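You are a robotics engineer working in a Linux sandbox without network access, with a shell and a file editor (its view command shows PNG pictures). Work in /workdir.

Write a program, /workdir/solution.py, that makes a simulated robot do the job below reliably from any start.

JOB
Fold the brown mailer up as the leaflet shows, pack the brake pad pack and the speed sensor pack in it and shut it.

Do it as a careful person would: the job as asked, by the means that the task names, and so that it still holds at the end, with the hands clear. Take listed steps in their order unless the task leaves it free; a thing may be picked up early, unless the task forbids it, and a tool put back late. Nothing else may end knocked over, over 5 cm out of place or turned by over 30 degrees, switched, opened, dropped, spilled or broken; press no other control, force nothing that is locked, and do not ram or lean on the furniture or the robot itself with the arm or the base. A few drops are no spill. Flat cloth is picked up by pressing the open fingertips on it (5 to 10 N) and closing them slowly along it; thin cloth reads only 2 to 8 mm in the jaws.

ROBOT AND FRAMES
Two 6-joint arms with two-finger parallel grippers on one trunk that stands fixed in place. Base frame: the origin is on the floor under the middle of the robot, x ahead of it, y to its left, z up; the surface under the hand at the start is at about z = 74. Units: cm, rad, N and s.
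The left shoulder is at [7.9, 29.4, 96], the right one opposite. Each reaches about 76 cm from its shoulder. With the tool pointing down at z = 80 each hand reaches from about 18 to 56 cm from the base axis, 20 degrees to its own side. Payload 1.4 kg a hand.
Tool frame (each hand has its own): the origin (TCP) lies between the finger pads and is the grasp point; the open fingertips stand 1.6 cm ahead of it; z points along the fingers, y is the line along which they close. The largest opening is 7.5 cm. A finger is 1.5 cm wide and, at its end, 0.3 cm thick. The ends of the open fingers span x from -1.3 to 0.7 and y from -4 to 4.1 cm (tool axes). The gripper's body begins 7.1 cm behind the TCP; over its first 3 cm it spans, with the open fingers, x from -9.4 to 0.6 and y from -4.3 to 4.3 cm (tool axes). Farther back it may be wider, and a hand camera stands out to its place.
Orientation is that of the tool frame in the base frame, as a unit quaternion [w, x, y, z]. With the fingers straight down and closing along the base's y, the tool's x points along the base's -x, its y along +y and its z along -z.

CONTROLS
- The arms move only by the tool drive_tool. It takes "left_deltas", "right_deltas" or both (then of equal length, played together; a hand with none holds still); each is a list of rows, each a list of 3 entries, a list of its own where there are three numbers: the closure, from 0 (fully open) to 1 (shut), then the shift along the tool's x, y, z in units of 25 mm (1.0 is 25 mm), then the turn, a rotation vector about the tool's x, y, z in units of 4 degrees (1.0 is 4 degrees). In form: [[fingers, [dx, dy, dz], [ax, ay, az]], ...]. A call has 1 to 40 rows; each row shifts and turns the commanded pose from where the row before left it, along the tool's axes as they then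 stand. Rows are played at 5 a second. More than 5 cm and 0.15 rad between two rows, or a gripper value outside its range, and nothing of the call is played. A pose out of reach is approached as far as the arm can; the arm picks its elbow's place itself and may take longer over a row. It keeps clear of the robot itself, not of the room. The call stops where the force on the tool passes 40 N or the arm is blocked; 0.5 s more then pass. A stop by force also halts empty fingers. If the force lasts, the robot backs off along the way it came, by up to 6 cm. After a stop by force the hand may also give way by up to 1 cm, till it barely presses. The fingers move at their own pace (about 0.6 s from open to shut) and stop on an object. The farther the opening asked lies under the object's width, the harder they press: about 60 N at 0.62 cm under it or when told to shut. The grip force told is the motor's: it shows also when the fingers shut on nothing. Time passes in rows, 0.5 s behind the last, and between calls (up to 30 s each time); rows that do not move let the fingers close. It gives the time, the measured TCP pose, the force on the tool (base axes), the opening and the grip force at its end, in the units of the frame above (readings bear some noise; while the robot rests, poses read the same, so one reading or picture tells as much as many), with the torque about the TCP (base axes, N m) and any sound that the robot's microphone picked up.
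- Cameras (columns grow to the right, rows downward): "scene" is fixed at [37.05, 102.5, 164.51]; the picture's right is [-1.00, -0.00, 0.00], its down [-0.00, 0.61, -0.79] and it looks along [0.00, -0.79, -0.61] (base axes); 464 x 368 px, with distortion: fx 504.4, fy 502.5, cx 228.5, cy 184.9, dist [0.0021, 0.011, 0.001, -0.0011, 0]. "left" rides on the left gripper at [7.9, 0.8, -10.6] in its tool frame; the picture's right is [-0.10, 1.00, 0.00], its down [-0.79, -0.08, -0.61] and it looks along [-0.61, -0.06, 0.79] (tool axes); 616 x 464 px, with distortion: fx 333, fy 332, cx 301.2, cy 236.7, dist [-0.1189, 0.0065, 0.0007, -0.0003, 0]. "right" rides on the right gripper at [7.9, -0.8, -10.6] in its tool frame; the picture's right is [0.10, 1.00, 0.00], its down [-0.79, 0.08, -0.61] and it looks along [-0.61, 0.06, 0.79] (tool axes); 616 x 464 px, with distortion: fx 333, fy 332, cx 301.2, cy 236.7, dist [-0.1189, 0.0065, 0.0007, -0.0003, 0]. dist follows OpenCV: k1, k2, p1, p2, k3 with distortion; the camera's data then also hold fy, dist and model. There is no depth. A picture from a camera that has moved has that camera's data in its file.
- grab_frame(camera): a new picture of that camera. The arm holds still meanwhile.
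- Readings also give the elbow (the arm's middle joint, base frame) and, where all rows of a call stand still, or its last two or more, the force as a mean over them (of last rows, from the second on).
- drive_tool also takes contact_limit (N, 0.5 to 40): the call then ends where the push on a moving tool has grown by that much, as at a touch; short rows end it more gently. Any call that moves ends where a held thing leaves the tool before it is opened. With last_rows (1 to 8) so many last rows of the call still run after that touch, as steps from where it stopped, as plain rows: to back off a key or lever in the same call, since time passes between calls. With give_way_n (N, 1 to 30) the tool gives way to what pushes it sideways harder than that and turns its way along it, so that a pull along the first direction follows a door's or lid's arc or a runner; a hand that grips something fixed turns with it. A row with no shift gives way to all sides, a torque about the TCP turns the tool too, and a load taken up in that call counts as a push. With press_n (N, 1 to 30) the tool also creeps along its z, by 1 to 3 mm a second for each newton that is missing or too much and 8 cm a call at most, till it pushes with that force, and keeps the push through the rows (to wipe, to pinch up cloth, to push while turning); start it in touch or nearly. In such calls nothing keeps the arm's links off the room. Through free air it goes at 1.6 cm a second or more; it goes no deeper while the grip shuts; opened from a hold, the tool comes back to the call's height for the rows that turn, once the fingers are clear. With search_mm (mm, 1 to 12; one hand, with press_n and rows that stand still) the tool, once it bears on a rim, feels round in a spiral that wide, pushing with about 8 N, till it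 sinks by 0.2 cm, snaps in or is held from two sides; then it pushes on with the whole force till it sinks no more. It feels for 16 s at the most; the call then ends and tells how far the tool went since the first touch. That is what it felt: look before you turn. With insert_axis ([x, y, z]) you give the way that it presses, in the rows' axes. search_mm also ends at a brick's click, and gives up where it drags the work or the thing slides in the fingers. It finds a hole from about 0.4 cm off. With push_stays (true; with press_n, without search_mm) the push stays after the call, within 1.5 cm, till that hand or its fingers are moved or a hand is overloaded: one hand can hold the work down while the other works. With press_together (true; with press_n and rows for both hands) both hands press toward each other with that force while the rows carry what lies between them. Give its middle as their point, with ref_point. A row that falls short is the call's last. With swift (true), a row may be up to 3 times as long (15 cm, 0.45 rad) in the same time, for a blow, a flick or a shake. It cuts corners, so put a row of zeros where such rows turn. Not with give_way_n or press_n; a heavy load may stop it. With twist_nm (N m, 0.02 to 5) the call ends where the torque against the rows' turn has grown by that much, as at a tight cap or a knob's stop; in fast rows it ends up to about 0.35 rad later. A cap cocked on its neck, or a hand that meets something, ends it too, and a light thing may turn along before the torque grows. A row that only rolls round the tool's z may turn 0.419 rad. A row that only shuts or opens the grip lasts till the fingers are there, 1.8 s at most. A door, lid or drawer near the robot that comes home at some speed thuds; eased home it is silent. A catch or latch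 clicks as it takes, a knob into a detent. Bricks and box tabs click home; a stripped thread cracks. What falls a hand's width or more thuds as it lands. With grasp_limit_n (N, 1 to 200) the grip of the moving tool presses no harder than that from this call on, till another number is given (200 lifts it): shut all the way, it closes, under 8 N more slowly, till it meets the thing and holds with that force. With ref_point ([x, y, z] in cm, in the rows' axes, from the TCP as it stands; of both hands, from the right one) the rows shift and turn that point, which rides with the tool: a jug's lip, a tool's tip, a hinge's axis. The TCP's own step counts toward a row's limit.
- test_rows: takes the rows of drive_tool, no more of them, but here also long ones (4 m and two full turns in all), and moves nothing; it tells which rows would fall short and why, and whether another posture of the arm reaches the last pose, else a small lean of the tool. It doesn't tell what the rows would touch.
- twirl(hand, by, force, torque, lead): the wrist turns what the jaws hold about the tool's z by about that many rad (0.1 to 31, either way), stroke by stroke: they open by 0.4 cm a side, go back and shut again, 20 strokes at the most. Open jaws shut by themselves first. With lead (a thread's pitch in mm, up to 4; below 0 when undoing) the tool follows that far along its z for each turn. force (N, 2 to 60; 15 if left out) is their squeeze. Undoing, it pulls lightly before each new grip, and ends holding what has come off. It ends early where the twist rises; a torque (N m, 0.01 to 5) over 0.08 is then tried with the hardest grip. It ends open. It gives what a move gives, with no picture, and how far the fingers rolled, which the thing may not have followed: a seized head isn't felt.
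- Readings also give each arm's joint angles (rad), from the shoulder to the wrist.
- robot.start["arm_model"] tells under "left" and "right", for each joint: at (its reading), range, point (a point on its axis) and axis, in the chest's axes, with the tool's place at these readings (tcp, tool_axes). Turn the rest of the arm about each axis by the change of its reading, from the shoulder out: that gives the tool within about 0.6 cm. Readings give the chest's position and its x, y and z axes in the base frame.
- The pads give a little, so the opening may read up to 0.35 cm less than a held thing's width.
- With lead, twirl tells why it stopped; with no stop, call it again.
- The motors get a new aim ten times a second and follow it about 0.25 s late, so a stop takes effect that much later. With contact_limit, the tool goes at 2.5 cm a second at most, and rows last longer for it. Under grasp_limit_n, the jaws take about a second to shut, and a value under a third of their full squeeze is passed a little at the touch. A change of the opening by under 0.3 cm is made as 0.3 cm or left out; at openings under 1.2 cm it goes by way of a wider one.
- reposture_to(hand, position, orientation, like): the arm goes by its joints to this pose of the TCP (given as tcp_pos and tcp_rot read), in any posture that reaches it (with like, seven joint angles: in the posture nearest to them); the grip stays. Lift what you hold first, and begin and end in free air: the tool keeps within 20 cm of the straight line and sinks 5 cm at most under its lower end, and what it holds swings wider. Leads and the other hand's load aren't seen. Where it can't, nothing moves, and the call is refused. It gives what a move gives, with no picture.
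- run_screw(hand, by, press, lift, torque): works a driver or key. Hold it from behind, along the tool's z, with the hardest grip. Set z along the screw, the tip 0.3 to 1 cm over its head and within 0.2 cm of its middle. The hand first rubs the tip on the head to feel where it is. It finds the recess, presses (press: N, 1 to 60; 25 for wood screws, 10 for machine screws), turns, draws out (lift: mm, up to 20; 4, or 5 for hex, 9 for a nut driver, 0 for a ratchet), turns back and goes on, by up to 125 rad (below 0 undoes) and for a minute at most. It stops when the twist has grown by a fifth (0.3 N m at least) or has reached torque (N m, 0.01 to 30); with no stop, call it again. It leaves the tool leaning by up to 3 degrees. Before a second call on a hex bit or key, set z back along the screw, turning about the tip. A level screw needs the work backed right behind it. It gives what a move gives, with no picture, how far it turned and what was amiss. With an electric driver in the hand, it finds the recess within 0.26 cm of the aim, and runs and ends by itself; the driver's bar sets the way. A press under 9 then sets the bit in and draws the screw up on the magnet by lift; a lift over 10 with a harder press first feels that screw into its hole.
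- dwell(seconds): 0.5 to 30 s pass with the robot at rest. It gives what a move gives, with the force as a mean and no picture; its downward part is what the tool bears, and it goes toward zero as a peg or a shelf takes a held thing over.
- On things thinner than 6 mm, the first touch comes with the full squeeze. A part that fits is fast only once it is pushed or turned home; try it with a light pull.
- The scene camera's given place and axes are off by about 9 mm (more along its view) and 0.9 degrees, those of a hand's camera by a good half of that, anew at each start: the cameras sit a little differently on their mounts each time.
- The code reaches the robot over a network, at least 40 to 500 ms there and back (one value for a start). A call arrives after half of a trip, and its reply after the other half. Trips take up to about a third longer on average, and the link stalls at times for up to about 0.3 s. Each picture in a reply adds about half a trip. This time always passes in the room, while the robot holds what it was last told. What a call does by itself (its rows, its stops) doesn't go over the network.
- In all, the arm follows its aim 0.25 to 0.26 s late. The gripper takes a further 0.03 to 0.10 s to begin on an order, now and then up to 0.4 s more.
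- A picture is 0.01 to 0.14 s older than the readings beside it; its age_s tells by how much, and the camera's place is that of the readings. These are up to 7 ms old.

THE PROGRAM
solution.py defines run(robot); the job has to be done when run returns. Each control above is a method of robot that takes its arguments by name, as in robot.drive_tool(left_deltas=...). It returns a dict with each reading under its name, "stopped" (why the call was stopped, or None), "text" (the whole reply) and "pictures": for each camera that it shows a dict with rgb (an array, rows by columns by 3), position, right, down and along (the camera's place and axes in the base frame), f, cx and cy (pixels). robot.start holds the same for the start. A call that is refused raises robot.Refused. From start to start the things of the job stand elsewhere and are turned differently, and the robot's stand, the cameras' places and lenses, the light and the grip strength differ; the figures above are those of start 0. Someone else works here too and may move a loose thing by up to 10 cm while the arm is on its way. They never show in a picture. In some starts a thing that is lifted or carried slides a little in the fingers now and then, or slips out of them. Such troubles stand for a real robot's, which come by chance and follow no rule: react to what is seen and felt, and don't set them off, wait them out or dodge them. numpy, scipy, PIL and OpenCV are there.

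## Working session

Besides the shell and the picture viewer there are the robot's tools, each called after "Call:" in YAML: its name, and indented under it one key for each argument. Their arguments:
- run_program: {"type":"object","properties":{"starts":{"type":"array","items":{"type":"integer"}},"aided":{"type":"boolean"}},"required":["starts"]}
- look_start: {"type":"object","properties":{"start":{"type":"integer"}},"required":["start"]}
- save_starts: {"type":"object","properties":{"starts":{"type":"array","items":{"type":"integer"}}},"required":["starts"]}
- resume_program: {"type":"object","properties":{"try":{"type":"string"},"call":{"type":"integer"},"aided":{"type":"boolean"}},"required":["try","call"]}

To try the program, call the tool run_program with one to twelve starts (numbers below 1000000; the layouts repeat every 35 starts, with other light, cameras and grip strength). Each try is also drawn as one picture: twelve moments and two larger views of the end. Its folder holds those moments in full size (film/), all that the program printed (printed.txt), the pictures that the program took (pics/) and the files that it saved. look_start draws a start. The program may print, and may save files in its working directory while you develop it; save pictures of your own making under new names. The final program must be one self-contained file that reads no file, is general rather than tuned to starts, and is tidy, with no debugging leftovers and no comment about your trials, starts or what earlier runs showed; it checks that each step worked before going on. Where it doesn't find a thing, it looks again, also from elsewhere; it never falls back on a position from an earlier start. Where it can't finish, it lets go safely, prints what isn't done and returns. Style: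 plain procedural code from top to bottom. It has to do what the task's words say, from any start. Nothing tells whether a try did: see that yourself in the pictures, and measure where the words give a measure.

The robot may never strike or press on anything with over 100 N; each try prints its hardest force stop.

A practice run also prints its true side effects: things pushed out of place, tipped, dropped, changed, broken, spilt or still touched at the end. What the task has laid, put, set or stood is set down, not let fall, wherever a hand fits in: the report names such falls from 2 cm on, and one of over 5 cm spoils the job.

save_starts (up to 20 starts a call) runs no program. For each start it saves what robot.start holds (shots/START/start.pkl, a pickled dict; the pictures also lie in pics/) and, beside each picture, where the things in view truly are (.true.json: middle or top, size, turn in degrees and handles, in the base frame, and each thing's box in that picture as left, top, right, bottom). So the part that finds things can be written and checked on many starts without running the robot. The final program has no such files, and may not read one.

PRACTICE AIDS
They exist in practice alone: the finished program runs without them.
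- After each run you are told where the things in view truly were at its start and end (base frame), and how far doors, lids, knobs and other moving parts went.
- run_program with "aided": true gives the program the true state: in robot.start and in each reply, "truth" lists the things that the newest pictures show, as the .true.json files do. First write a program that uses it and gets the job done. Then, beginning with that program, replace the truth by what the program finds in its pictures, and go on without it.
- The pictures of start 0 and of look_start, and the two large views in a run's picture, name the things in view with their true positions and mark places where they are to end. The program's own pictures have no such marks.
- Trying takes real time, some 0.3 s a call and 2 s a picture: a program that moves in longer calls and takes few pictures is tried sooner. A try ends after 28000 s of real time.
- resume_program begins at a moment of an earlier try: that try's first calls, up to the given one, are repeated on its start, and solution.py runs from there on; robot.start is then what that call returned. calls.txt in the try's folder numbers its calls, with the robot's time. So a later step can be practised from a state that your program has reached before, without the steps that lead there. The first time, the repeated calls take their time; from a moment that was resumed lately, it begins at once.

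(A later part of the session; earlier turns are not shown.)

Call:
run_program:
  starts: [208,243,201,82,84,85,86,87,88]
  aided: true

```text
start 208: the program ran to its end; ended at 1735 s after 878 calls; force stops 0; side effects: none; picture: runs/172_start208/film.png
truly, at the start (base frame, cm): brown mailer middle [26.2, 26.5, 74.1], turned -27.0 degrees; brake pad pack middle [23.5, 59.7, 74.8], turned 145.0 degrees; brown mailer inside top [26.4, 26.9, 74.3], turned -27.0 degrees; speed sensor pack middle [51.4, 31.2, 74.8], turned 0.0 degrees; brown mailer right front ear middle [32.6, 13.8, 74.1], turned to -0.0 degrees (shut 90.0, open 0.0); brown mailer back wall middle [30.1, 34.2, 74.1], turned to -0.0 degrees (shut 90.0, open 0.0); brown mailer left outer wall middle [15.2, 32.1, 74.1], turned to -0.0 degrees (shut 90.0, open 0.0); brown mailer left back ear middle [19.7, 39.2, 74.1], turned to 0.0 degrees (shut 90.0, open 0.0); brown mailer front wall middle [22.3, 18.9, 74.1], turned to 0.0 degrees (shut 90.0, open 0.0); brown mailer lid middle [33.8, 41.7, 74.1], turned to -0.0 degrees (shut 90.0, open 0.0); brown mailer left front ear middle [12.1, 24.2, 74.1], turned to -0.0 degrees (shut 90.0, open 0.0); brown mailer right back ear middle [40.2, 28.8, 74.1], turned to 0.0 degrees (shut 90.0, open 0.0); brown mailer right outer wall middle [37.1, 21.0, 74.1], turned to -0.0 degrees (shut 90.0, open 0.0); brown mailer left lid wing middle [24.7, 46.4, 74.1], turned to 0.0 degrees (shut 90.0, open 0.0); brown mailer right wall top middle [40.0, 19.5, 74.1], turned to 0.0 degrees (shut 90.0, open 0.0); brown mailer left inner wall middle [9.5, 35.0, 74.1], turned to 0.0 degrees (shut 90.0, open 0.0)
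truly, at the end (base frame, cm): brown mailer middle [37.9, 28.3, 74.1], turned -119.0 degrees; brown mailer left wall top middle [42.3, 36.2, 80.0], turned to 81.1 degrees (shut 90.0, open 0.0); brown mailer left lid wing middle [41.8, 35.4, 77.7], turned to 92.5 degrees (shut 90.0, open 0.0); brown mailer lid middle [37.9, 28.2, 79.8], turned to 90.2 degrees (shut 90.0, open 0.0); brown mailer left inner wall middle [42.1, 35.8, 77.2], turned to 98.1 degrees (shut 90.0, open 0.0); brown mailer left outer wall middle [42.4, 36.4, 77.1], turned to 89.6 degrees (shut 90.0, open 0.0); brown mailer tuck flap middle [33.2, 30.9, 77.2], turned to 89.4 degrees (shut 90.0, open 0.0); brown mailer front wall middle [32.9, 31.0, 77.0], turned to 89.4 degrees (shut 90.0, open 0.0); brown mailer back wall middle [42.8, 25.5, 77.1], turned to 90.9 degrees (shut 90.0, open 0.0); brown mailer right wall top middle [33.5, 20.4, 80.0], turned to 84.7 degrees (shut 90.0, open 0.0); brown mailer right inner wall middle [33.7, 20.7, 77.2], turned to 94.5 degrees (shut 90.0, open 0.0); brown mailer right outer wall middle [33.3, 20.1, 77.1], turned to 89.5 degrees (shut 90.0, open 0.0); leaflet middle [51.6, 61.9, 87.3], turned -52.0 degrees
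truly, parts that move: brown mailer right front ear turns from 90 (shut) to 0 (open) degrees: -0 at the start, -24.8 to 170.5 on the way, 89.5 at the end; brown mailer back wall turns from 90 (shut) to 0 (open) degrees: -0 at the start, -0 to 135.1 on the way, 90.9 at the end; brown mailer left outer wall turns from 90 (shut) to 0 (open) degrees: -0 at the start, -0.7 to 90.5 on the way, 89.6 at the end; brown mailer left back ear turns from 90 (shut) to 0 (open) degrees: 0 at the start, 0 to 156.8 on the way, 89.5 at the end; brown mailer front wall turns from 90 (shut) to 0 (open) degrees: 0 at the start, -10.1 to 147.1 on the way, 89.4 at the end; brown mailer lid turns from 90 (shut) to 0 (open) degrees: -0 at the start, -2.5 to 91.5 on the way, 90.2 at the end; brown mailer left front ear turns from 90 (shut) to 0 (open) degrees: -0 at the start, -24.8 to 172 on the way, 89.5 at the end; brown mailer right back ear turns from 90 (shut) to 0 (open) degrees: 0 at the start, -0.1 to 172 on the way, 89.5 at the end
fold the back ear: the hands need more room for this
fold the front ear: the hands need more room for this
fold the back ear: the hands need more room for this
raise a side wall: the hands need more room for this
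lock a side wall: the hands need more room for this
crease the tuck: the hands need more room for this
fold a wing: the hands need more room for this
fold a wing: the hands need more room for this

start 243: the program ran to its end; ended at 1870 s after 909 calls; force stops 0; side effects: none; picture: runs/172_start243/film.png
truly, at the start (base frame, cm): brown mailer middle [26.2, 26.5, 74.1], turned -27.0 degrees; brake pad pack middle [23.5, 59.7, 74.8], turned 145.0 degrees; brown mailer inside top [26.4, 26.9, 74.3], turned -27.0 degrees; speed sensor pack middle [51.4, 31.2, 74.8], turned 0.0 degrees; brown mailer back wall middle [30.1, 34.2, 74.1], turned to -0.0 degrees (shut 90.0, open 0.0); brown mailer right front ear middle [32.6, 13.8, 74.1], turned to -0.0 degrees (shut 90.0, open 0.0); brown mailer lid middle [33.8, 41.7, 74.1], turned to -0.0 degrees (shut 90.0, open 0.0); brown mailer left back ear middle [19.7, 39.2, 74.1], turned to 0.0 degrees (shut 90.0, open 0.0); brown mailer right back ear middle [40.2, 28.8, 74.1], turned to 0.0 degrees (shut 90.0, open 0.0); brown mailer left lid wing middle [24.7, 46.4, 74.1], turned to 0.0 degrees (shut 90.0, open 0.0); brown mailer right lid wing middle [43.1, 37.1, 74.1], turned to 0.0 degrees (shut 90.0, open 0.0); brown mailer left outer wall middle [15.2, 32.1, 74.1], turned to -0.0 degrees (shut 90.0, open 0.0); brown mailer right outer wall middle [37.1, 21.0, 74.1], turned to -0.0 degrees (shut 90.0, open 0.0); brown mailer front wall middle [22.3, 18.9, 74.1], turned to 0.0 degrees (shut 90.0, open 0.0); brown mailer tuck flap middle [37.5, 48.8, 74.1], turned to -0.0 degrees (shut 90.0, open 0.0); brown mailer left wall top middle [12.4, 33.6, 74.1], turned to 0.0 degrees (shut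 90.0, open 0.0)
truly, at the end (base frame, cm): brown mailer middle [39.3, 26.5, 74.1], turned -130.0 degrees; brown mailer left wall top middle [45.1, 33.4, 80.0], turned to 80.9 degrees (shut 90.0, open 0.0); brown mailer lid middle [39.4, 26.5, 79.7], turned to 91.2 degrees (shut 90.0, open 0.0); brown mailer front wall middle [35.0, 30.2, 77.0], turned to 89.4 degrees (shut 90.0, open 0.0); brown mailer left inner wall middle [44.9, 33.2, 77.2], turned to 98.3 degrees (shut 90.0, open 0.0); brown mailer left outer wall middle [45.3, 33.7, 77.1], turned to 89.6 degrees (shut 90.0, open 0.0); brown mailer right wall top middle [33.6, 19.6, 80.0], turned to 81.9 degrees (shut 90.0, open 0.0); brown mailer back wall middle [43.6, 22.9, 77.1], turned to 91.0 degrees (shut 90.0, open 0.0); brown mailer right inner wall middle [33.8, 19.9, 77.2], turned to 97.3 degrees (shut 90.0, open 0.0); brown mailer right outer wall middle [33.4, 19.3, 77.1], turned to 89.6 degrees (shut 90.0, open 0.0); leaflet middle [51.8, 62.0, 87.3], turned -52.0 degrees
truly, parts that move: brown mailer back wall turns from 90 (shut) to 0 (open) degrees: -0 at the start, -0 to 135.6 on the way, 91 at the end; brown mailer right front ear turns from 90 (shut) to 0 (open) degrees: -0 at the start, -22.5 to 172 on the way, 89.5 at the end; brown mailer lid turns from 90 (shut) to 0 (open) degrees: -0 at the start, -2.7 to 91.5 on the way, 91.2 at the end; brown mailer left back ear turns from 90 (shut) to 0 (open) degrees: 0 at the start, 0 to 153.6 on the way, 89.5 at the end; brown mailer right back ear turns from 90 (shut) to 0 (open) degrees: 0 at the start, -0.3 to 172 on the way, 89.5 at the end; brown mailer left lid wing turns from 90 (shut) to 0 (open) degrees: 0 at the start, 0 to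 165.4 on the way, 93.9 at the end; brown mailer right lid wing turns from 90 (shut) to 0 (open) degrees: 0 at the start, 0 to 164.4 on the way, 93.9 at the end; brown mailer left outer wall turns from 90 (shut) to 0 (open) degrees: -0 at the start, -1.1 to 90.5 on the way, 89.6 at the end
fold the back ear: the hands need more room for this
fold the front ear: the hands need more room for this
fold the back ear: the hands need more room for this
raise a side wall: the hands need more room for this
lock a side wall: the hands need more room for this
crease the tuck: the hands need more room for this
fold a wing: the hands need more room for this

start 201: the program ran to its end; ended at 1865 s after 940 calls; force stops 1, the hardest at 40 N; side effects: none; picture: runs/172_start201/film.png
truly, at the start (base frame, cm): brown mailer middle [29.2, 34.9, 74.1], turned 25.0 degrees; brown mailer inside top [29.0, 35.3, 74.3], turned 25.0 degrees; speed sensor pack middle [57.5, 17.6, 74.8], turned 101.0 degrees; brown mailer right outer wall middle [40.2, 40.2, 74.1], turned to -0.0 degrees (shut 90.0, open 0.0); brown mailer back wall middle [25.5, 42.6, 74.1], turned to -0.0 degrees (shut 90.0, open 0.0); brown mailer right back ear middle [35.9, 47.4, 74.1], turned to 0.0 degrees (shut 90.0, open 0.0); brown mailer right wall top middle [43.2, 41.5, 74.1], turned to 0.0 degrees (shut 90.0, open 0.0); brown mailer front wall middle [32.8, 27.2, 74.1], turned to 0.0 degrees (shut 90.0, open 0.0); brown mailer right front ear middle [43.2, 32.2, 74.1], turned to -0.0 degrees (shut 90.0, open 0.0); brown mailer right inner wall middle [46.0, 42.9, 74.1], turned to 0.0 degrees (shut 90.0, open 0.0); brown mailer right lid wing middle [31.2, 54.7, 74.1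], turned to 0.0 degrees (shut 90.0, open 0.0); brown mailer lid middle [21.9, 50.2, 74.1], turned to -0.0 degrees (shut 90.0, open 0.0); brown mailer left outer wall middle [18.1, 29.6, 74.1], turned to -0.0 degrees (shut 90.0, open 0.0); brown mailer left back ear middle [15.2, 37.6, 74.1], turned to 0.0 degrees (shut 90.0, open 0.0); brown mailer left front ear middle [22.4, 22.4, 74.1], turned to -0.0 degrees (shut 90.0, open 0.0); brown mailer left wall top middle [15.2, 28.2, 74.1], turned to 0.0 degrees (shut 90.0, open 0.0)
truly, at the end (base frame, cm): brown mailer left wall top middle [48.4, 31.8, 80.0], turned to 81.6 degrees (shut 90.0, open 0.0); brown mailer front wall middle [38.0, 29.5, 77.0], turned to 89.4 degrees (shut 90.0, open 0.0); brown mailer lid middle [42.0, 25.4, 79.7], turned to 91.4 degrees (shut 90.0, open 0.0); brown mailer tuck flap middle [38.2, 29.3, 76.9], turned to 88.1 degrees (shut 90.0, open 0.0); brown mailer left lid wing middle [47.8, 31.2, 77.6], turned to 89.8 degrees (shut 90.0, open 0.0); brown mailer left inner wall middle [48.1, 31.5, 77.2], turned to 97.6 degrees (shut 90.0, open 0.0); brown mailer left outer wall middle [48.6, 32.0, 77.1], turned to 89.6 degrees (shut 90.0, open 0.0); brown mailer right wall top middle [35.5, 19.1, 80.0], turned to 80.8 degrees (shut 90.0, open 0.0); brown mailer right lid wing middle [36.3, 19.8, 77.6], turned to 93.7 degrees (shut 90.0, open 0.0); brown mailer right inner wall middle [35.8, 19.4, 77.2], turned to 98.4 degrees (shut 90.0, open 0.0); brown mailer back wall middle [45.9, 21.5, 77.1], turned to 91.0 degrees (shut 90.0, open 0.0); brown mailer right outer wall middle [35.3, 18.9, 77.1], turned to 89.6 degrees (shut 90.0, open 0.0); leaflet middle [57.6, 57.6, 87.3], turned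 -52.0 degrees
truly, parts that move: brown mailer right outer wall turns from 90 (shut) to 0 (open) degrees: -0 at the start, -0.3 to 91.3 on the way, 89.6 at the end; brown mailer back wall turns from 90 (shut) to 0 (open) degrees: -0 at the start, -0.1 to 133.2 on the way, 91 at the end; brown mailer right back ear turns from 90 (shut) to 0 (open) degrees: 0 at the start, -0.2 to 169.8 on the way, 89.5 at the end; brown mailer right wall top turns from 90 (shut) to 0 (open) degrees: 0 at the start, -0.9 to 98.7 on the way, 80.8 at the end; brown mailer front wall turns from 90 (shut) to 0 (open) degrees: 0 at the start, -10.6 to 145.8 on the way, 89.4 at the end; brown mailer right front ear turns from 90 (shut) to 0 (open) degrees: -0 at the start, -21.2 to 171.3 on the way, 89.5 at the end; brown mailer right inner wall turns from 90 (shut) to 0 (open) degrees: 0 at the start, 0 to 109 on the way, 98.4 at the end; brown mailer right lid wing turns from 90 (shut) to 0 (open) degrees: 0 at the start, 0 to 165.2 on the way, 93.7 at the end
fold the back ear: the hands need more room for this
fold the front ear: the hands need more room for this
fold the back ear: the hands need more room for this
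raise a side wall: the hands need more room for this
lock a side wall: the right hand was held up
lock a side wall: the hands need more room for this
lock a side wall: the hands need more room for this
crease the tuck: the hands need more room for this
fold a wing: the hands need more room for this
fold a wing: the hands need more room for this

start 82: the program ran to its end; ended at 1579 s after 710 calls; force stops 0; side effects: none; picture: runs/172_start82/film.png
truly, at the start (base frame, cm): brown mailer middle [44.7, -10.4, 74.1], turned 6.0 degrees; brake pad pack middle [41.2, 39.2, 74.8], turned -28.0 degrees; brown mailer inside top [44.7, -10.0, 74.3], turned 6.0 degrees; speed sensor pack middle [44.1, -31.5, 74.8], turned -56.0 degrees; brown mailer left wall top middle [29.3, -12.1, 74.1], turned to 0.0 degrees (shut 90.0, open 0.0); brown mailer left outer wall middle [32.5, -11.7, 74.1], turned to -0.0 degrees (shut 90.0, open 0.0); brown mailer left inner wall middle [26.1, -12.4, 74.1], turned to 0.0 degrees (shut 90.0, open 0.0); brown mailer left front ear middle [34.2, -20.0, 74.1], turned to -0.0 degrees (shut 90.0, open 0.0); brown mailer left back ear middle [32.4, -3.3, 74.1], turned to 0.0 degrees (shut 90.0, open 0.0); brown mailer front wall middle [45.6, -18.9, 74.1], turned to 0.0 degrees (shut 90.0, open 0.0); brown mailer back wall middle [43.8, -1.9, 74.1], turned to -0.0 degrees (shut 90.0, open 0.0); brown mailer left lid wing middle [32.6, 5.4, 74.1], turned to 0.0 degrees (shut 90.0, open 0.0); brown mailer lid middle [42.9, 6.4, 74.1], turned to -0.0 degrees (shut 90.0, open 0.0); brown mailer right front ear middle [57.0, -17.6, 74.1], turned to -0.0 degrees (shut 90.0, open 0.0); brown mailer right outer wall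 middle [56.9, -9.1, 74.1], turned to -0.0 degrees (shut 90.0, open 0.0); brown mailer right back ear middle [55.2, -0.8, 74.1], turned to 0.0 degrees (shut 90.0, open 0.0)
truly, at the end (base frame, cm): brown mailer left wall top middle [37.8, 9.2, 80.0], turned to 80.5 degrees (shut 90.0, open 0.0); brown mailer right wall top middle [37.1, -8.9, 80.0], turned to 81.4 degrees (shut 90.0, open 0.0); brown mailer left outer wall middle [37.8, 9.5, 77.1], turned to 89.6 degrees (shut 90.0, open 0.0); brown mailer left inner wall middle [37.8, 8.8, 77.2], turned to 98.7 degrees (shut 90.0, open 0.0); brown mailer left lid wing middle [37.8, 8.2, 77.6], turned to 92.3 degrees (shut 90.0, open 0.0); brown mailer right outer wall middle [37.1, -9.2, 77.1], turned to 89.6 degrees (shut 90.0, open 0.0); brown mailer right lid wing middle [37.1, -8.0, 77.6], turned to 91.4 degrees (shut 90.0, open 0.0); brown mailer right inner wall middle [37.1, -8.5, 77.2], turned to 97.8 degrees (shut 90.0, open 0.0); brown mailer lid middle [37.5, 0.1, 79.8], turned to 91.1 degrees (shut 90.0, open 0.0); brown mailer front wall middle [31.7, 0.4, 77.0], turned to 89.4 degrees (shut 90.0, open 0.0); brown mailer back wall middle [43.0, -0.1, 77.1], turned to 91.0 degrees (shut 90.0, open 0.0)
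truly, parts that move: brown mailer left wall top turns from 90 (shut) to 0 (open) degrees: 0 at the start, 0 to 99.3 on the way, 80.5 at the end; brown mailer left outer wall turns from 90 (shut) to 0 (open) degrees: -0 at the start, -0.9 to 90.5 on the way, 89.6 at the end; brown mailer left inner wall turns from 90 (shut) to 0 (open) degrees: 0 at the start, 0 to 110.9 on the way, 98.7 at the end; brown mailer left front ear turns from 90 (shut) to 0 (open) degrees: -0 at the start, -23.6 to 171.2 on the way, 89.5 at the end; brown mailer left back ear turns from 90 (shut) to 0 (open) degrees: 0 at the start, -0.2 to 149.8 on the way, 89.5 at the end; brown mailer front wall turns from 90 (shut) to 0 (open) degrees: 0 at the start, -8.7 to 146.9 on the way, 89.4 at the end; brown mailer back wall turns from 90 (shut) to 0 (open) degrees: -0 at the start, -0 to 135.4 on the way, 91 at the end; brown mailer left lid wing turns from 90 (shut) to 0 (open) degrees: 0 at the start, -1.2 to 161.7 on the way, 92.3 at the end

start 84: the program ran to its end; ended at 1384 s after 732 calls; force stops 0; side effects: none; picture: runs/172_start84/film.png
truly, at the start (base frame, cm): brown mailer middle [48.8, 8.5, 74.1], turned -155.0 degrees; brake pad pack middle [40.3, 27.3, 74.8], turned 148.0 degrees; brown mailer inside top [49.0, 8.2, 74.3], turned -155.0 degrees; speed sensor pack middle [44.1, -22.0, 74.8], turned -3.0 degrees; brown mailer right front ear middle [34.9, 11.3, 74.1], turned to -0.0 degrees (shut 90.0, open 0.0); brown mailer front wall middle [45.2, 16.2, 74.1], turned to 0.0 degrees (shut 90.0, open 0.0); brown mailer right outer wall middle [37.7, 3.4, 74.1], turned to -0.0 degrees (shut 90.0, open 0.0); brown mailer right wall top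 middle [34.8, 2.0, 74.1], turned to 0.0 degrees (shut 90.0, open 0.0); brown mailer right inner wall middle [31.9, 0.6, 74.1], turned to 0.0 degrees (shut 90.0, open 0.0); brown mailer left front ear middle [55.7, 21.0, 74.1], turned to -0.0 degrees (shut 90.0, open 0.0); brown mailer right back ear middle [42.0, -4.0, 74.1], turned to 0.0 degrees (shut 90.0, open 0.0); brown mailer left outer wall middle [59.9, 13.7, 74.1], turned to -0.0 degrees (shut 90.0, open 0.0); brown mailer back wall middle [52.4, 0.8, 74.1], turned to -0.0 degrees (shut 90.0, open 0.0); brown mailer left wall top middle [62.9, 15.1, 74.1], turned to 0.0 degrees (shut 90.0, open 0.0); brown mailer left inner wall middle [65.7, 16.4, 74.1], turned to 0.0 degrees (shut 90.0, open 0.0); brown mailer left back ear middle [62.8, 5.7, 74.1], turned to 0.0 degrees (shut 90.0, open 0.0)
truly, at the end (base frame, cm): brown mailer right wall top middle [38.1, -9.3, 80.0], turned to 83.6 degrees (shut 90.0, open 0.0); brown mailer left wall top middle [39.4, 8.7, 80.0], turned to 81.5 degrees (shut 90.0, open 0.0); brown mailer right outer wall middle [38.1, -9.6, 77.1], turned to 89.6 degrees (shut 90.0, open 0.0); brown mailer left outer wall middle [39.4, 9.0, 77.1], turned to 89.6 degrees (shut 90.0, open 0.0); brown mailer right inner wall middle [38.2, -8.9, 77.2], turned to 95.7 degrees (shut 90.0, open 0.0); brown mailer right lid wing middle [38.2, -8.4, 77.6], turned to 93.1 degrees (shut 90.0, open 0.0); brown mailer left inner wall middle [39.4, 8.3, 77.2], turned to 97.7 degrees (shut 90.0, open 0.0); brown mailer left lid wing middle [39.4, 7.8, 77.6], turned to 91.3 degrees (shut 90.0, open 0.0); brown mailer lid middle [38.8, -0.3, 79.7], turned to 91.4 degrees (shut 90.0, open 0.0);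 brown mailer front wall middle [33.1, 0.1, 77.0], turned to 89.4 degrees (shut 90.0, open 0.0); brown mailer tuck flap middle [33.4, 0.1, 76.9], turned to 88.2 degrees (shut 90.0, open 0.0); brown mailer back wall middle [44.4, -0.7, 77.1], turned to 91.0 degrees (shut 90.0, open 0.0)
truly, parts that move: brown mailer right front ear turns from 90 (shut) to 0 (open) degrees: -0 at the start, -14 to 167.1 on the way, 89.5 at the end; brown mailer front wall turns from 90 (shut) to 0 (open) degrees: 0 at the start, -10.1 to 143 on the way, 89.4 at the end; brown mailer right outer wall turns from 90 (shut) to 0 (open) degrees: -0 at the start, -1.5 to 90.5 on the way, 89.6 at the end; brown mailer right wall top turns from 90 (shut) to 0 (open) degrees: 0 at the start, -1.1 to 99 on the way, 83.6 at the end; brown mailer right inner wall turns from 90 (shut) to 0 (open) degrees: 0 at the start, 0 to 108.6 on the way, 95.7 at the end; brown mailer left front ear turns from 90 (shut) to 0 (open) degrees: -0 at the start, -14 to 165.1 on the way, 89.5 at the end; brown mailer right back ear turns from 90 (shut) to 0 (open) degrees: 0 at the start, -0.1 to 154.2 on the way, 89.5 at the end; brown mailer left outer wall turns from 90 (shut) to 0 (open) degrees: -0 at the start, -1.9 to 90.5 on the way, 89.6 at the end
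pack the brake pad pack: the fingers did not close on the pack

start 85: the program ran to its end; ended at 1674 s after 775 calls; force stops 0; side effects: none; picture: runs/172_start85/film.png
truly, at the start (base frame, cm): brown mailer middle [37.4, -19.6, 74.1], turned -140.0 degrees; brake pad pack middle [56.8, 2.9, 74.8], turned 11.0 degrees; brown mailer inside top [37.6, -19.9, 74.3], turned -140.0 degrees; speed sensor pack middle [23.9, -45.9, 74.8], turned -55.0 degrees; brown mailer right inner wall middle [23.1, -31.6, 74.1], turned to 0.0 degrees (shut 90.0, open 0.0); brown mailer right wall top middle [25.5, -29.6, 74.1], turned to 0.0 degrees (shut 90.0, open 0.0); brown mailer right outer wall middle [28.0, -27.5, 74.1], turned to -0.0 degrees (shut 90.0, open 0.0); brown mailer right back ear middle [34.0, -33.5, 74.1], turned to 0.0 degrees (shut 90.0, open 0.0); brown mailer right front ear middle [23.2, -20.5, 74.1], turned to -0.0 degrees (shut 90.0, open 0.0); brown mailer right lid wing middle [40.4, -39.3, 74.1], turned to 0.0 degrees (shut 90.0, open 0.0); brown mailer back wall middle [42.9, -26.2, 74.1], turned to -0.0 degrees (shut 90.0, open 0.0); brown mailer front wall middle [31.9, -13.1, 74.1], turned to 0.0 degrees (shut 90.0, open 0.0); brown mailer lid middle [48.3, -32.6, 74.1], turned to -0.0 degrees (shut 90.0, open 0.0); brown mailer tuck flap middle [53.4, -38.8, 74.1], turned to -0.0 degrees (shut 90.0, open 0.0); brown mailer left outer wall middle [46.8, -11.8, 74.1], turned to -0.0 degrees (shut 90.0, open 0.0); brown mailer left back ear middle [51.6, -18.7, 74.1], turned to 0.0 degrees (shut 90.0, open 0.0)
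truly, at the end (base frame, cm): brown mailer right wall top middle [41.7, -14.2, 80.0], turned to 82.3 degrees (shut 90.0, open 0.0); brown mailer left wall top middle [41.1, 3.8, 80.0], turned to 87.0 degrees (shut 90.0, open 0.0); brown mailer right outer wall middle [41.7, -14.5, 77.1], turned to 89.6 degrees (shut 90.0, open 0.0); brown mailer right lid wing middle [41.7, -13.3, 77.6], turned to 91.6 degrees (shut 90.0, open 0.0); brown mailer right inner wall middle [41.7, -13.8, 77.2], turned to 96.9 degrees (shut 90.0, open 0.0); brown mailer left outer wall middle [41.1, 4.2, 77.1], turned to 89.5 degrees (shut 90.0, open 0.0); brown mailer left lid wing middle [41.2, 3.0, 77.6], turned to 90.5 degrees (shut 90.0, open 0.0); brown mailer left inner wall middle [41.1, 3.4, 77.1], turned to 92.3 degrees (shut 90.0, open 0.0); brown mailer lid middle [41.4, -5.2, 79.7], turned to 91.4 degrees (shut 90.0, open 0.0); brown mailer front wall middle [35.7, -5.4, 77.0], turned to 89.4 degrees (shut 90.0, open 0.0); brown mailer tuck flap middle [36.0, -5.4, 76.9], turned to 88.1 degrees (shut 90.0, open 0.0); brown mailer back wall middle [47.0, -5.0, 77.1], turned to 91.0 degrees (shut 90.0, open 0.0); leaflet middle [65.2, -52.1, 87.3], turned -135.0 degrees
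truly, parts that move: brown mailer right inner wall turns from 90 (shut) to 0 (open) degrees: 0 at the start, 0 to 104.6 on the way, 96.9 at the end; brown mailer right wall top turns from 90 (shut) to 0 (open) degrees: 0 at the start, -1 to 98.3 on the way, 82.3 at the end; brown mailer right outer wall turns from 90 (shut) to 0 (open) degrees: -0 at the start, -0.9 to 90.5 on the way, 89.6 at the end; brown mailer right back ear turns from 90 (shut) to 0 (open) degrees: 0 at the start, -0.1 to 153.2 on the way, 89.5 at the end; brown mailer right front ear turns from 90 (shut) to 0 (open) degrees: -0 at the start, -16.6 to 167.5 on the way, 89.5 at the end; brown mailer right lid wing turns from 90 (shut) to 0 (open) degrees: 0 at the start, 0 to 161.7 on the way, 91.6 at the end; brown mailer back wall turns from 90 (shut) to 0 (open) degrees: -0 at the start, -0 to 134.9 on the way, 91 at the end; brown mailer front wall turns from 90 (shut) to 0 (open) degrees: 0 at the start, -7.9 to 144 on the way, 89.4 at the end
set the brake pad pack aside: the right hand was held up
fold the back ear: the hands need more room for this

start 86: the program ran to its end; ended at 1375 s after 711 calls; force stops 0; side effects: none; picture: runs/172_start86/film.png
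truly, at the start (base frame, cm): brown mailer middle [39.9, -3.4, 74.1], turned -119.0 degrees; brake pad pack middle [46.4, 26.5, 74.8], turned 48.0 degrees; brown mailer inside top [40.3, -3.5, 74.3], turned -119.0 degrees; speed sensor pack middle [28.6, -32.4, 74.8], turned -78.0 degrees; brown mailer right outer wall middle [34.0, -14.1, 74.1], turned to -0.0 degrees (shut 90.0, open 0.0); brown mailer right wall top middle [32.4, -16.9, 74.1], turned to 0.0 degrees (shut 90.0, open 0.0); brown mailer right front ear middle [27.0, -9.3, 74.1], turned to -0.0 degrees (shut 90.0, open 0.0); brown mailer right inner wall middle [30.9, -19.7, 74.1], turned to 0.0 degrees (shut 90.0, open 0.0); brown mailer right back ear middle [41.8, -17.5, 74.1], turned to 0.0 degrees (shut 90.0, open 0.0); brown mailer front wall middle [32.5, 0.8, 74.1], turned to 0.0 degrees (shut 90.0, open 0.0); brown mailer back wall middle [47.4, -7.5, 74.1], turned to -0.0 degrees (shut 90.0, open 0.0); brown mailer left front ear middle [38.1, 10.8, 74.1], turned to -0.0 degrees (shut 90.0, open 0.0); brown mailer right lid wing middle [49.9, -20.6, 74.1], turned to 0.0 degrees (shut 90.0, open 0.0); brown mailer lid middle [54.8, -11.5, 74.1], turned to -0.0 degrees (shut 90.0, open 0.0); brown mailer left outer wall middle [45.8, 7.4, 74.1], turned to -0.0 degrees (shut 90.0, open 0.0); brown mailer left wall top middle [47.4, 10.2, 74.1], turned to 0.0 degrees (shut 90.0, open 0.0)
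truly, at the end (base frame, cm): brown mailer left wall top middle [41.0, 8.8, 80.0], turned to 80.5 degrees (shut 90.0, open 0.0); brown mailer right wall top middle [40.5, -9.3, 80.0], turned to 81.9 degrees (shut 90.0, open 0.0); brown mailer left outer wall middle [41.0, 9.1, 77.1], turned to 89.6 degrees (shut 90.0, open 0.0); brown mailer left lid wing middle [41.0, 7.9, 77.7], turned to 91.3 degrees (shut 90.0, open 0.0); brown mailer left inner wall middle [41.0, 8.4, 77.2], turned to 98.7 degrees (shut 90.0, open 0.0); brown mailer right outer wall middle [40.5, -9.6, 77.1], turned to 89.6 degrees (shut 90.0, open 0.0); brown mailer right lid wing middle [40.6, -8.4, 77.7], turned to 91.2 degrees (shut 90.0, open 0.0); brown mailer right inner wall middle [40.5, -8.9, 77.2], turned to 97.3 degrees (shut 90.0, open 0.0); brown mailer lid middle [40.8, -0.3, 79.8], turned to 90.5 degrees (shut 90.0, open 0.0); brown mailer front wall middle [35.1, -0.1, 77.0], turned to 89.4 degrees (shut 90.0, open 0.0); brown mailer back wall middle [46.4, -0.4, 77.1], turned to 91.0 degrees (shut 90.0, open 0.0); leaflet middle [75.1, 9.5, 87.3], turned -79.0 degrees
truly, parts that move: brown mailer right outer wall turns from 90 (shut) to 0 (open) degrees: -0 at the start, -9.1 to 90.5 on the way, 89.6 at the end; brown mailer right wall top turns from 90 (shut) to 0 (open) degrees: 0 at the start, -1.1 to 99.2 on the way, 81.9 at the end; brown mailer right front ear turns from 90 (shut) to 0 (open) degrees: -0 at the start, -14 to 166.4 on the way, 89.5 at the end; brown mailer right inner wall turns from 90 (shut) to 0 (open) degrees: 0 at the start, 0 to 109.7 on the way, 97.3 at the end; brown mailer right back ear turns from 90 (shut) to 0 (open) degrees: 0 at the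 start, 0 to 146.9 on the way, 89.5 at the end; brown mailer front wall turns from 90 (shut) to 0 (open) degrees: 0 at the start, -9.8 to 143 on the way, 89.4 at the end; brown mailer back wall turns from 90 (shut) to 0 (open) degrees: -0 at the start, -0 to 135.8 on the way, 91 at the end; brown mailer left front ear turns from 90 (shut) to 0 (open) degrees: -0 at the start, -14 to 165 on the way, 89.5 at the end

start 87: the program ran to its end; ended at 1318 s after 716 calls; force stops 0; side effects: none; picture: runs/172_start87/film.png
truly, at the start (base frame, cm): brown mailer middle [36.0, 2.6, 74.1], turned -81.0 degrees; brake pad pack middle [48.6, 31.4, 74.8], turned -123.0 degrees; brown mailer inside top [36.4, 2.7, 74.3], turned -81.0 degrees; speed sensor pack middle [46.2, -37.2, 74.8], turned -73.0 degrees; brown mailer right inner wall middle [38.9, -15.8, 74.1], turned to 0.0 degrees (shut 90.0, open 0.0); brown mailer right wall top middle [38.4, -12.7, 74.1], turned to 0.0 degrees (shut 90.0, open 0.0); brown mailer right outer wall middle [37.9, -9.5, 74.1], turned to -0.0 degrees (shut 90.0, open 0.0); brown mailer right front ear middle [29.5, -10.1, 74.1], turned to -0.0 degrees (shut 90.0, open 0.0); brown mailer right back ear middle [46.1, -7.4, 74.1], turned to 0.0 degrees (shut 90.0, open 0.0); brown mailer front wall middle [27.6, 1.3, 74.1], turned to 0.0 degrees (shut 90.0, open 0.0); brown mailer right lid wing middle [54.4, -4.9, 74.1], turned to 0.0 degrees (shut 90.0, open 0.0); brown mailer back wall middle [44.5, 3.9, 74.1], turned to -0.0 degrees (shut 90.0, open 0.0); brown mailer lid middle [52.7, 5.2, 74.1], turned to -0.0 degrees (shut 90.0, open 0.0); leaflet middle [71.5, -17.5, 87.3], turned -98.0 degrees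; brown mailer left inner wall middle [33.1, 21.0, 74.1], turned to 0.0 degrees (shut 90.0, open 0.0); brown mailer left front ear middle [25.9, 12.6, 74.1], turned to -0.0 degrees (shut 90.0, open 0.0)
truly, at the end (base frame, cm): brown mailer right wall top middle [41.2, -8.5, 80.0], turned to 82.2 degrees (shut 90.0, open 0.0); brown mailer left wall top middle [40.5, 9.5, 80.0], turned to 81.9 degrees (shut 90.0, open 0.0); brown mailer right outer wall middle [41.2, -8.8, 77.1], turned to 89.6 degrees (shut 90.0, open 0.0); brown mailer right lid wing middle [41.1, -7.6, 77.8], turned to 91.3 degrees (shut 90.0, open 0.0); brown mailer right inner wall middle [41.2, -8.1, 77.2], turned to 97.1 degrees (shut 90.0, open 0.0); brown mailer left outer wall middle [40.5, 9.9, 77.1], turned to 89.6 degrees (shut 90.0, open 0.0); brown mailer left lid wing middle [40.5, 8.6, 77.8], turned to 91.6 degrees (shut 90.0, open 0.0); brown mailer left inner wall middle [40.5, 9.1, 77.2], turned to 97.4 degrees (shut 90.0, open 0.0); brown mailer lid middle [40.9, 0.5, 79.9], turned to 89.2 degrees (shut 90.0, open 0.0); brown mailer tuck flap middle [35.5, 0.3, 77.4], turned to 90.4 degrees (shut 90.0, open 0.0); brown mailer front wall middle [35.2, 0.3, 77.0], turned to 89.4 degrees (shut 90.0, open 0.0); brown mailer back wall middle [46.4, 0.7, 77.1], turned to 91.0 degrees (shut 90.0, open 0.0); leaflet middle [71.5, -17.5, 87.3], turned -98.0 degrees
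truly, parts that move: brown mailer right inner wall turns from 90 (shut) to 0 (open) degrees: 0 at the start, 0 to 110.1 on the way, 97.1 at the end; brown mailer right wall top turns from 90 (shut) to 0 (open) degrees: 0 at the start, -1.2 to 99.1 on the way, 82.2 at the end; brown mailer right outer wall turns from 90 (shut) to 0 (open) degrees: -0 at the start, -1.1 to 90.5 on the way, 89.6 at the end; brown mailer right front ear turns from 90 (shut) to 0 (open) degrees: -0 at the start, -16.7 to 170.9 on the way, 89.5 at the end; brown mailer right back ear turns from 90 (shut) to 0 (open) degrees: 0 at the start, -0.4 to 152.1 on the way, 89.5 at the end; brown mailer front wall turns from 90 (shut) to 0 (open) degrees: 0 at the start, -9.7 to 143.9 on the way, 89.4 at the end; brown mailer right lid wing turns from 90 (shut) to 0 (open) degrees: 0 at the start, 0 to 162.9 on the way, 91.3 at the end; brown mailer back wall turns from 90 (shut) to 0 (open) degrees: -0 at the start, -0 to 135 on the way, 91 at the end

start 88: the program ran to its end; ended at 1446 s after 640 calls; force stops 0; side effects: none; picture: runs/172_start88/film.png
truly, at the start (base frame, cm): brown mailer middle [39.9, 7.2, 74.1], turned 1.0 degrees; brake pad pack middle [30.4, 42.9, 74.8], turned -112.0 degrees; brown mailer inside top [39.9, 7.6, 74.3], turned 1.0 degrees; speed sensor pack middle [40.2, -24.1, 74.8], turned -63.0 degrees; brown mailer left front ear middle [28.6, -1.5, 74.1], turned to -0.0 degrees (shut 90.0, open 0.0); brown mailer front wall middle [40.1, -1.3, 74.1], turned to 0.0 degrees (shut 90.0, open 0.0); brown mailer left lid wing middle [29.3, 24.0, 74.1], turned to 0.0 degrees (shut 90.0, open 0.0); brown mailer lid middle [39.6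, 24.1, 74.1], turned to -0.0 degrees (shut 90.0, open 0.0); brown mailer left back ear middle [28.3, 15.4, 74.1], turned to 0.0 degrees (shut 90.0, open 0.0); brown mailer back wall middle [39.8, 15.8, 74.1], turned to -0.0 degrees (shut 90.0, open 0.0); brown mailer left outer wall middle [27.7, 6.9, 74.1], turned to -0.0 degrees (shut 90.0, open 0.0); brown mailer tuck flap middle [39.4, 32.2, 74.1], turned to -0.0 degrees (shut 90.0, open 0.0); brown mailer left wall top middle [24.5, 6.9, 74.1], turned to -0.0 degrees (shut 90.0, open 0.0); brown mailer left inner wall middle [21.3, 6.8, 74.1], turned to -0.0 degrees (shut 90.0, open 0.0); brown mailer right lid wing middle [49.9, 24.4, 74.1], turned to 0.0 degrees (shut 90.0, open 0.0); brown mailer right front ear middle [51.6, -1.0, 74.1], turned to -0.0 degrees (shut 90.0, open 0.0)
truly, at the end (base frame, cm): brown mailer right wall top middle [41.6, -9.2, 80.0], turned to 82.8 degrees (shut 90.0, open 0.0); brown mailer left wall top middle [41.7, 8.8, 80.0], turned to 80.5 degrees (shut 90.0, open 0.0); brown mailer right outer wall middle [41.6, -9.6, 77.1], turned to 89.6 degrees (shut 90.0, open 0.0); brown mailer left outer wall middle [41.7, 9.1, 77.1], turned to 89.6 degrees (shut 90.0, open 0.0); brown mailer right lid wing middle [41.6, -8.3, 77.7], turned to 92.3 degrees (shut 90.0, open 0.0); brown mailer right inner wall middle [41.6, -8.8, 77.2], turned to 96.5 degrees (shut 90.0, open 0.0); brown mailer left lid wing middle [41.8, 7.9, 77.7], turned to 91.9 degrees (shut 90.0, open 0.0); brown mailer left inner wall middle [41.7, 8.4, 77.2], turned to 98.7 degrees (shut 90.0, open 0.0); brown mailer lid middle [41.7, -0.2, 79.8], turned to 90.4 degrees (shut 90.0, open 0.0); brown mailer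 tuck flap middle [36.3, -0.2, 77.1], turned to 89.2 degrees (shut 90.0, open 0.0); brown mailer front wall middle [36.0, -0.1, 77.0], turned to 89.4 degrees (shut 90.0, open 0.0); brown mailer back wall middle [47.3, -0.3, 77.1], turned to 91.0 degrees (shut 90.0, open 0.0)
truly, parts that move: brown mailer left front ear turns from 90 (shut) to 0 (open) degrees: -0 at the start, -27.3 to 169.6 on the way, 89.5 at the end; brown mailer front wall turns from 90 (shut) to 0 (open) degrees: 0 at the start, -8.8 to 147.8 on the way, 89.4 at the end; brown mailer left lid wing turns from 90 (shut) to 0 (open) degrees: 0 at the start, 0 to 161.6 on the way, 91.9 at the end; brown mailer lid turns from 90 (shut) to 0 (open) degrees: -0 at the start, -2.3 to 91.5 on the way, 90.4 at the end; brown mailer left back ear turns from 90 (shut) to 0 (open) degrees: 0 at the start, -0.4 to 154.1 on the way, 89.5 at the end; brown mailer back wall turns from 90 (shut) to 0 (open) degrees: -0 at the start, -0 to 136 on the way, 91 at the end; brown mailer left outer wall turns from 90 (shut) to 0 (open) degrees: -0 at the start, -2 to 90.5 on the way, 89.6 at the end; brown mailer tuck flap turns from 90 (shut) to 0 (open) degrees: -0 at the start, -0 to 135 on the way, 89.2 at the end
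```

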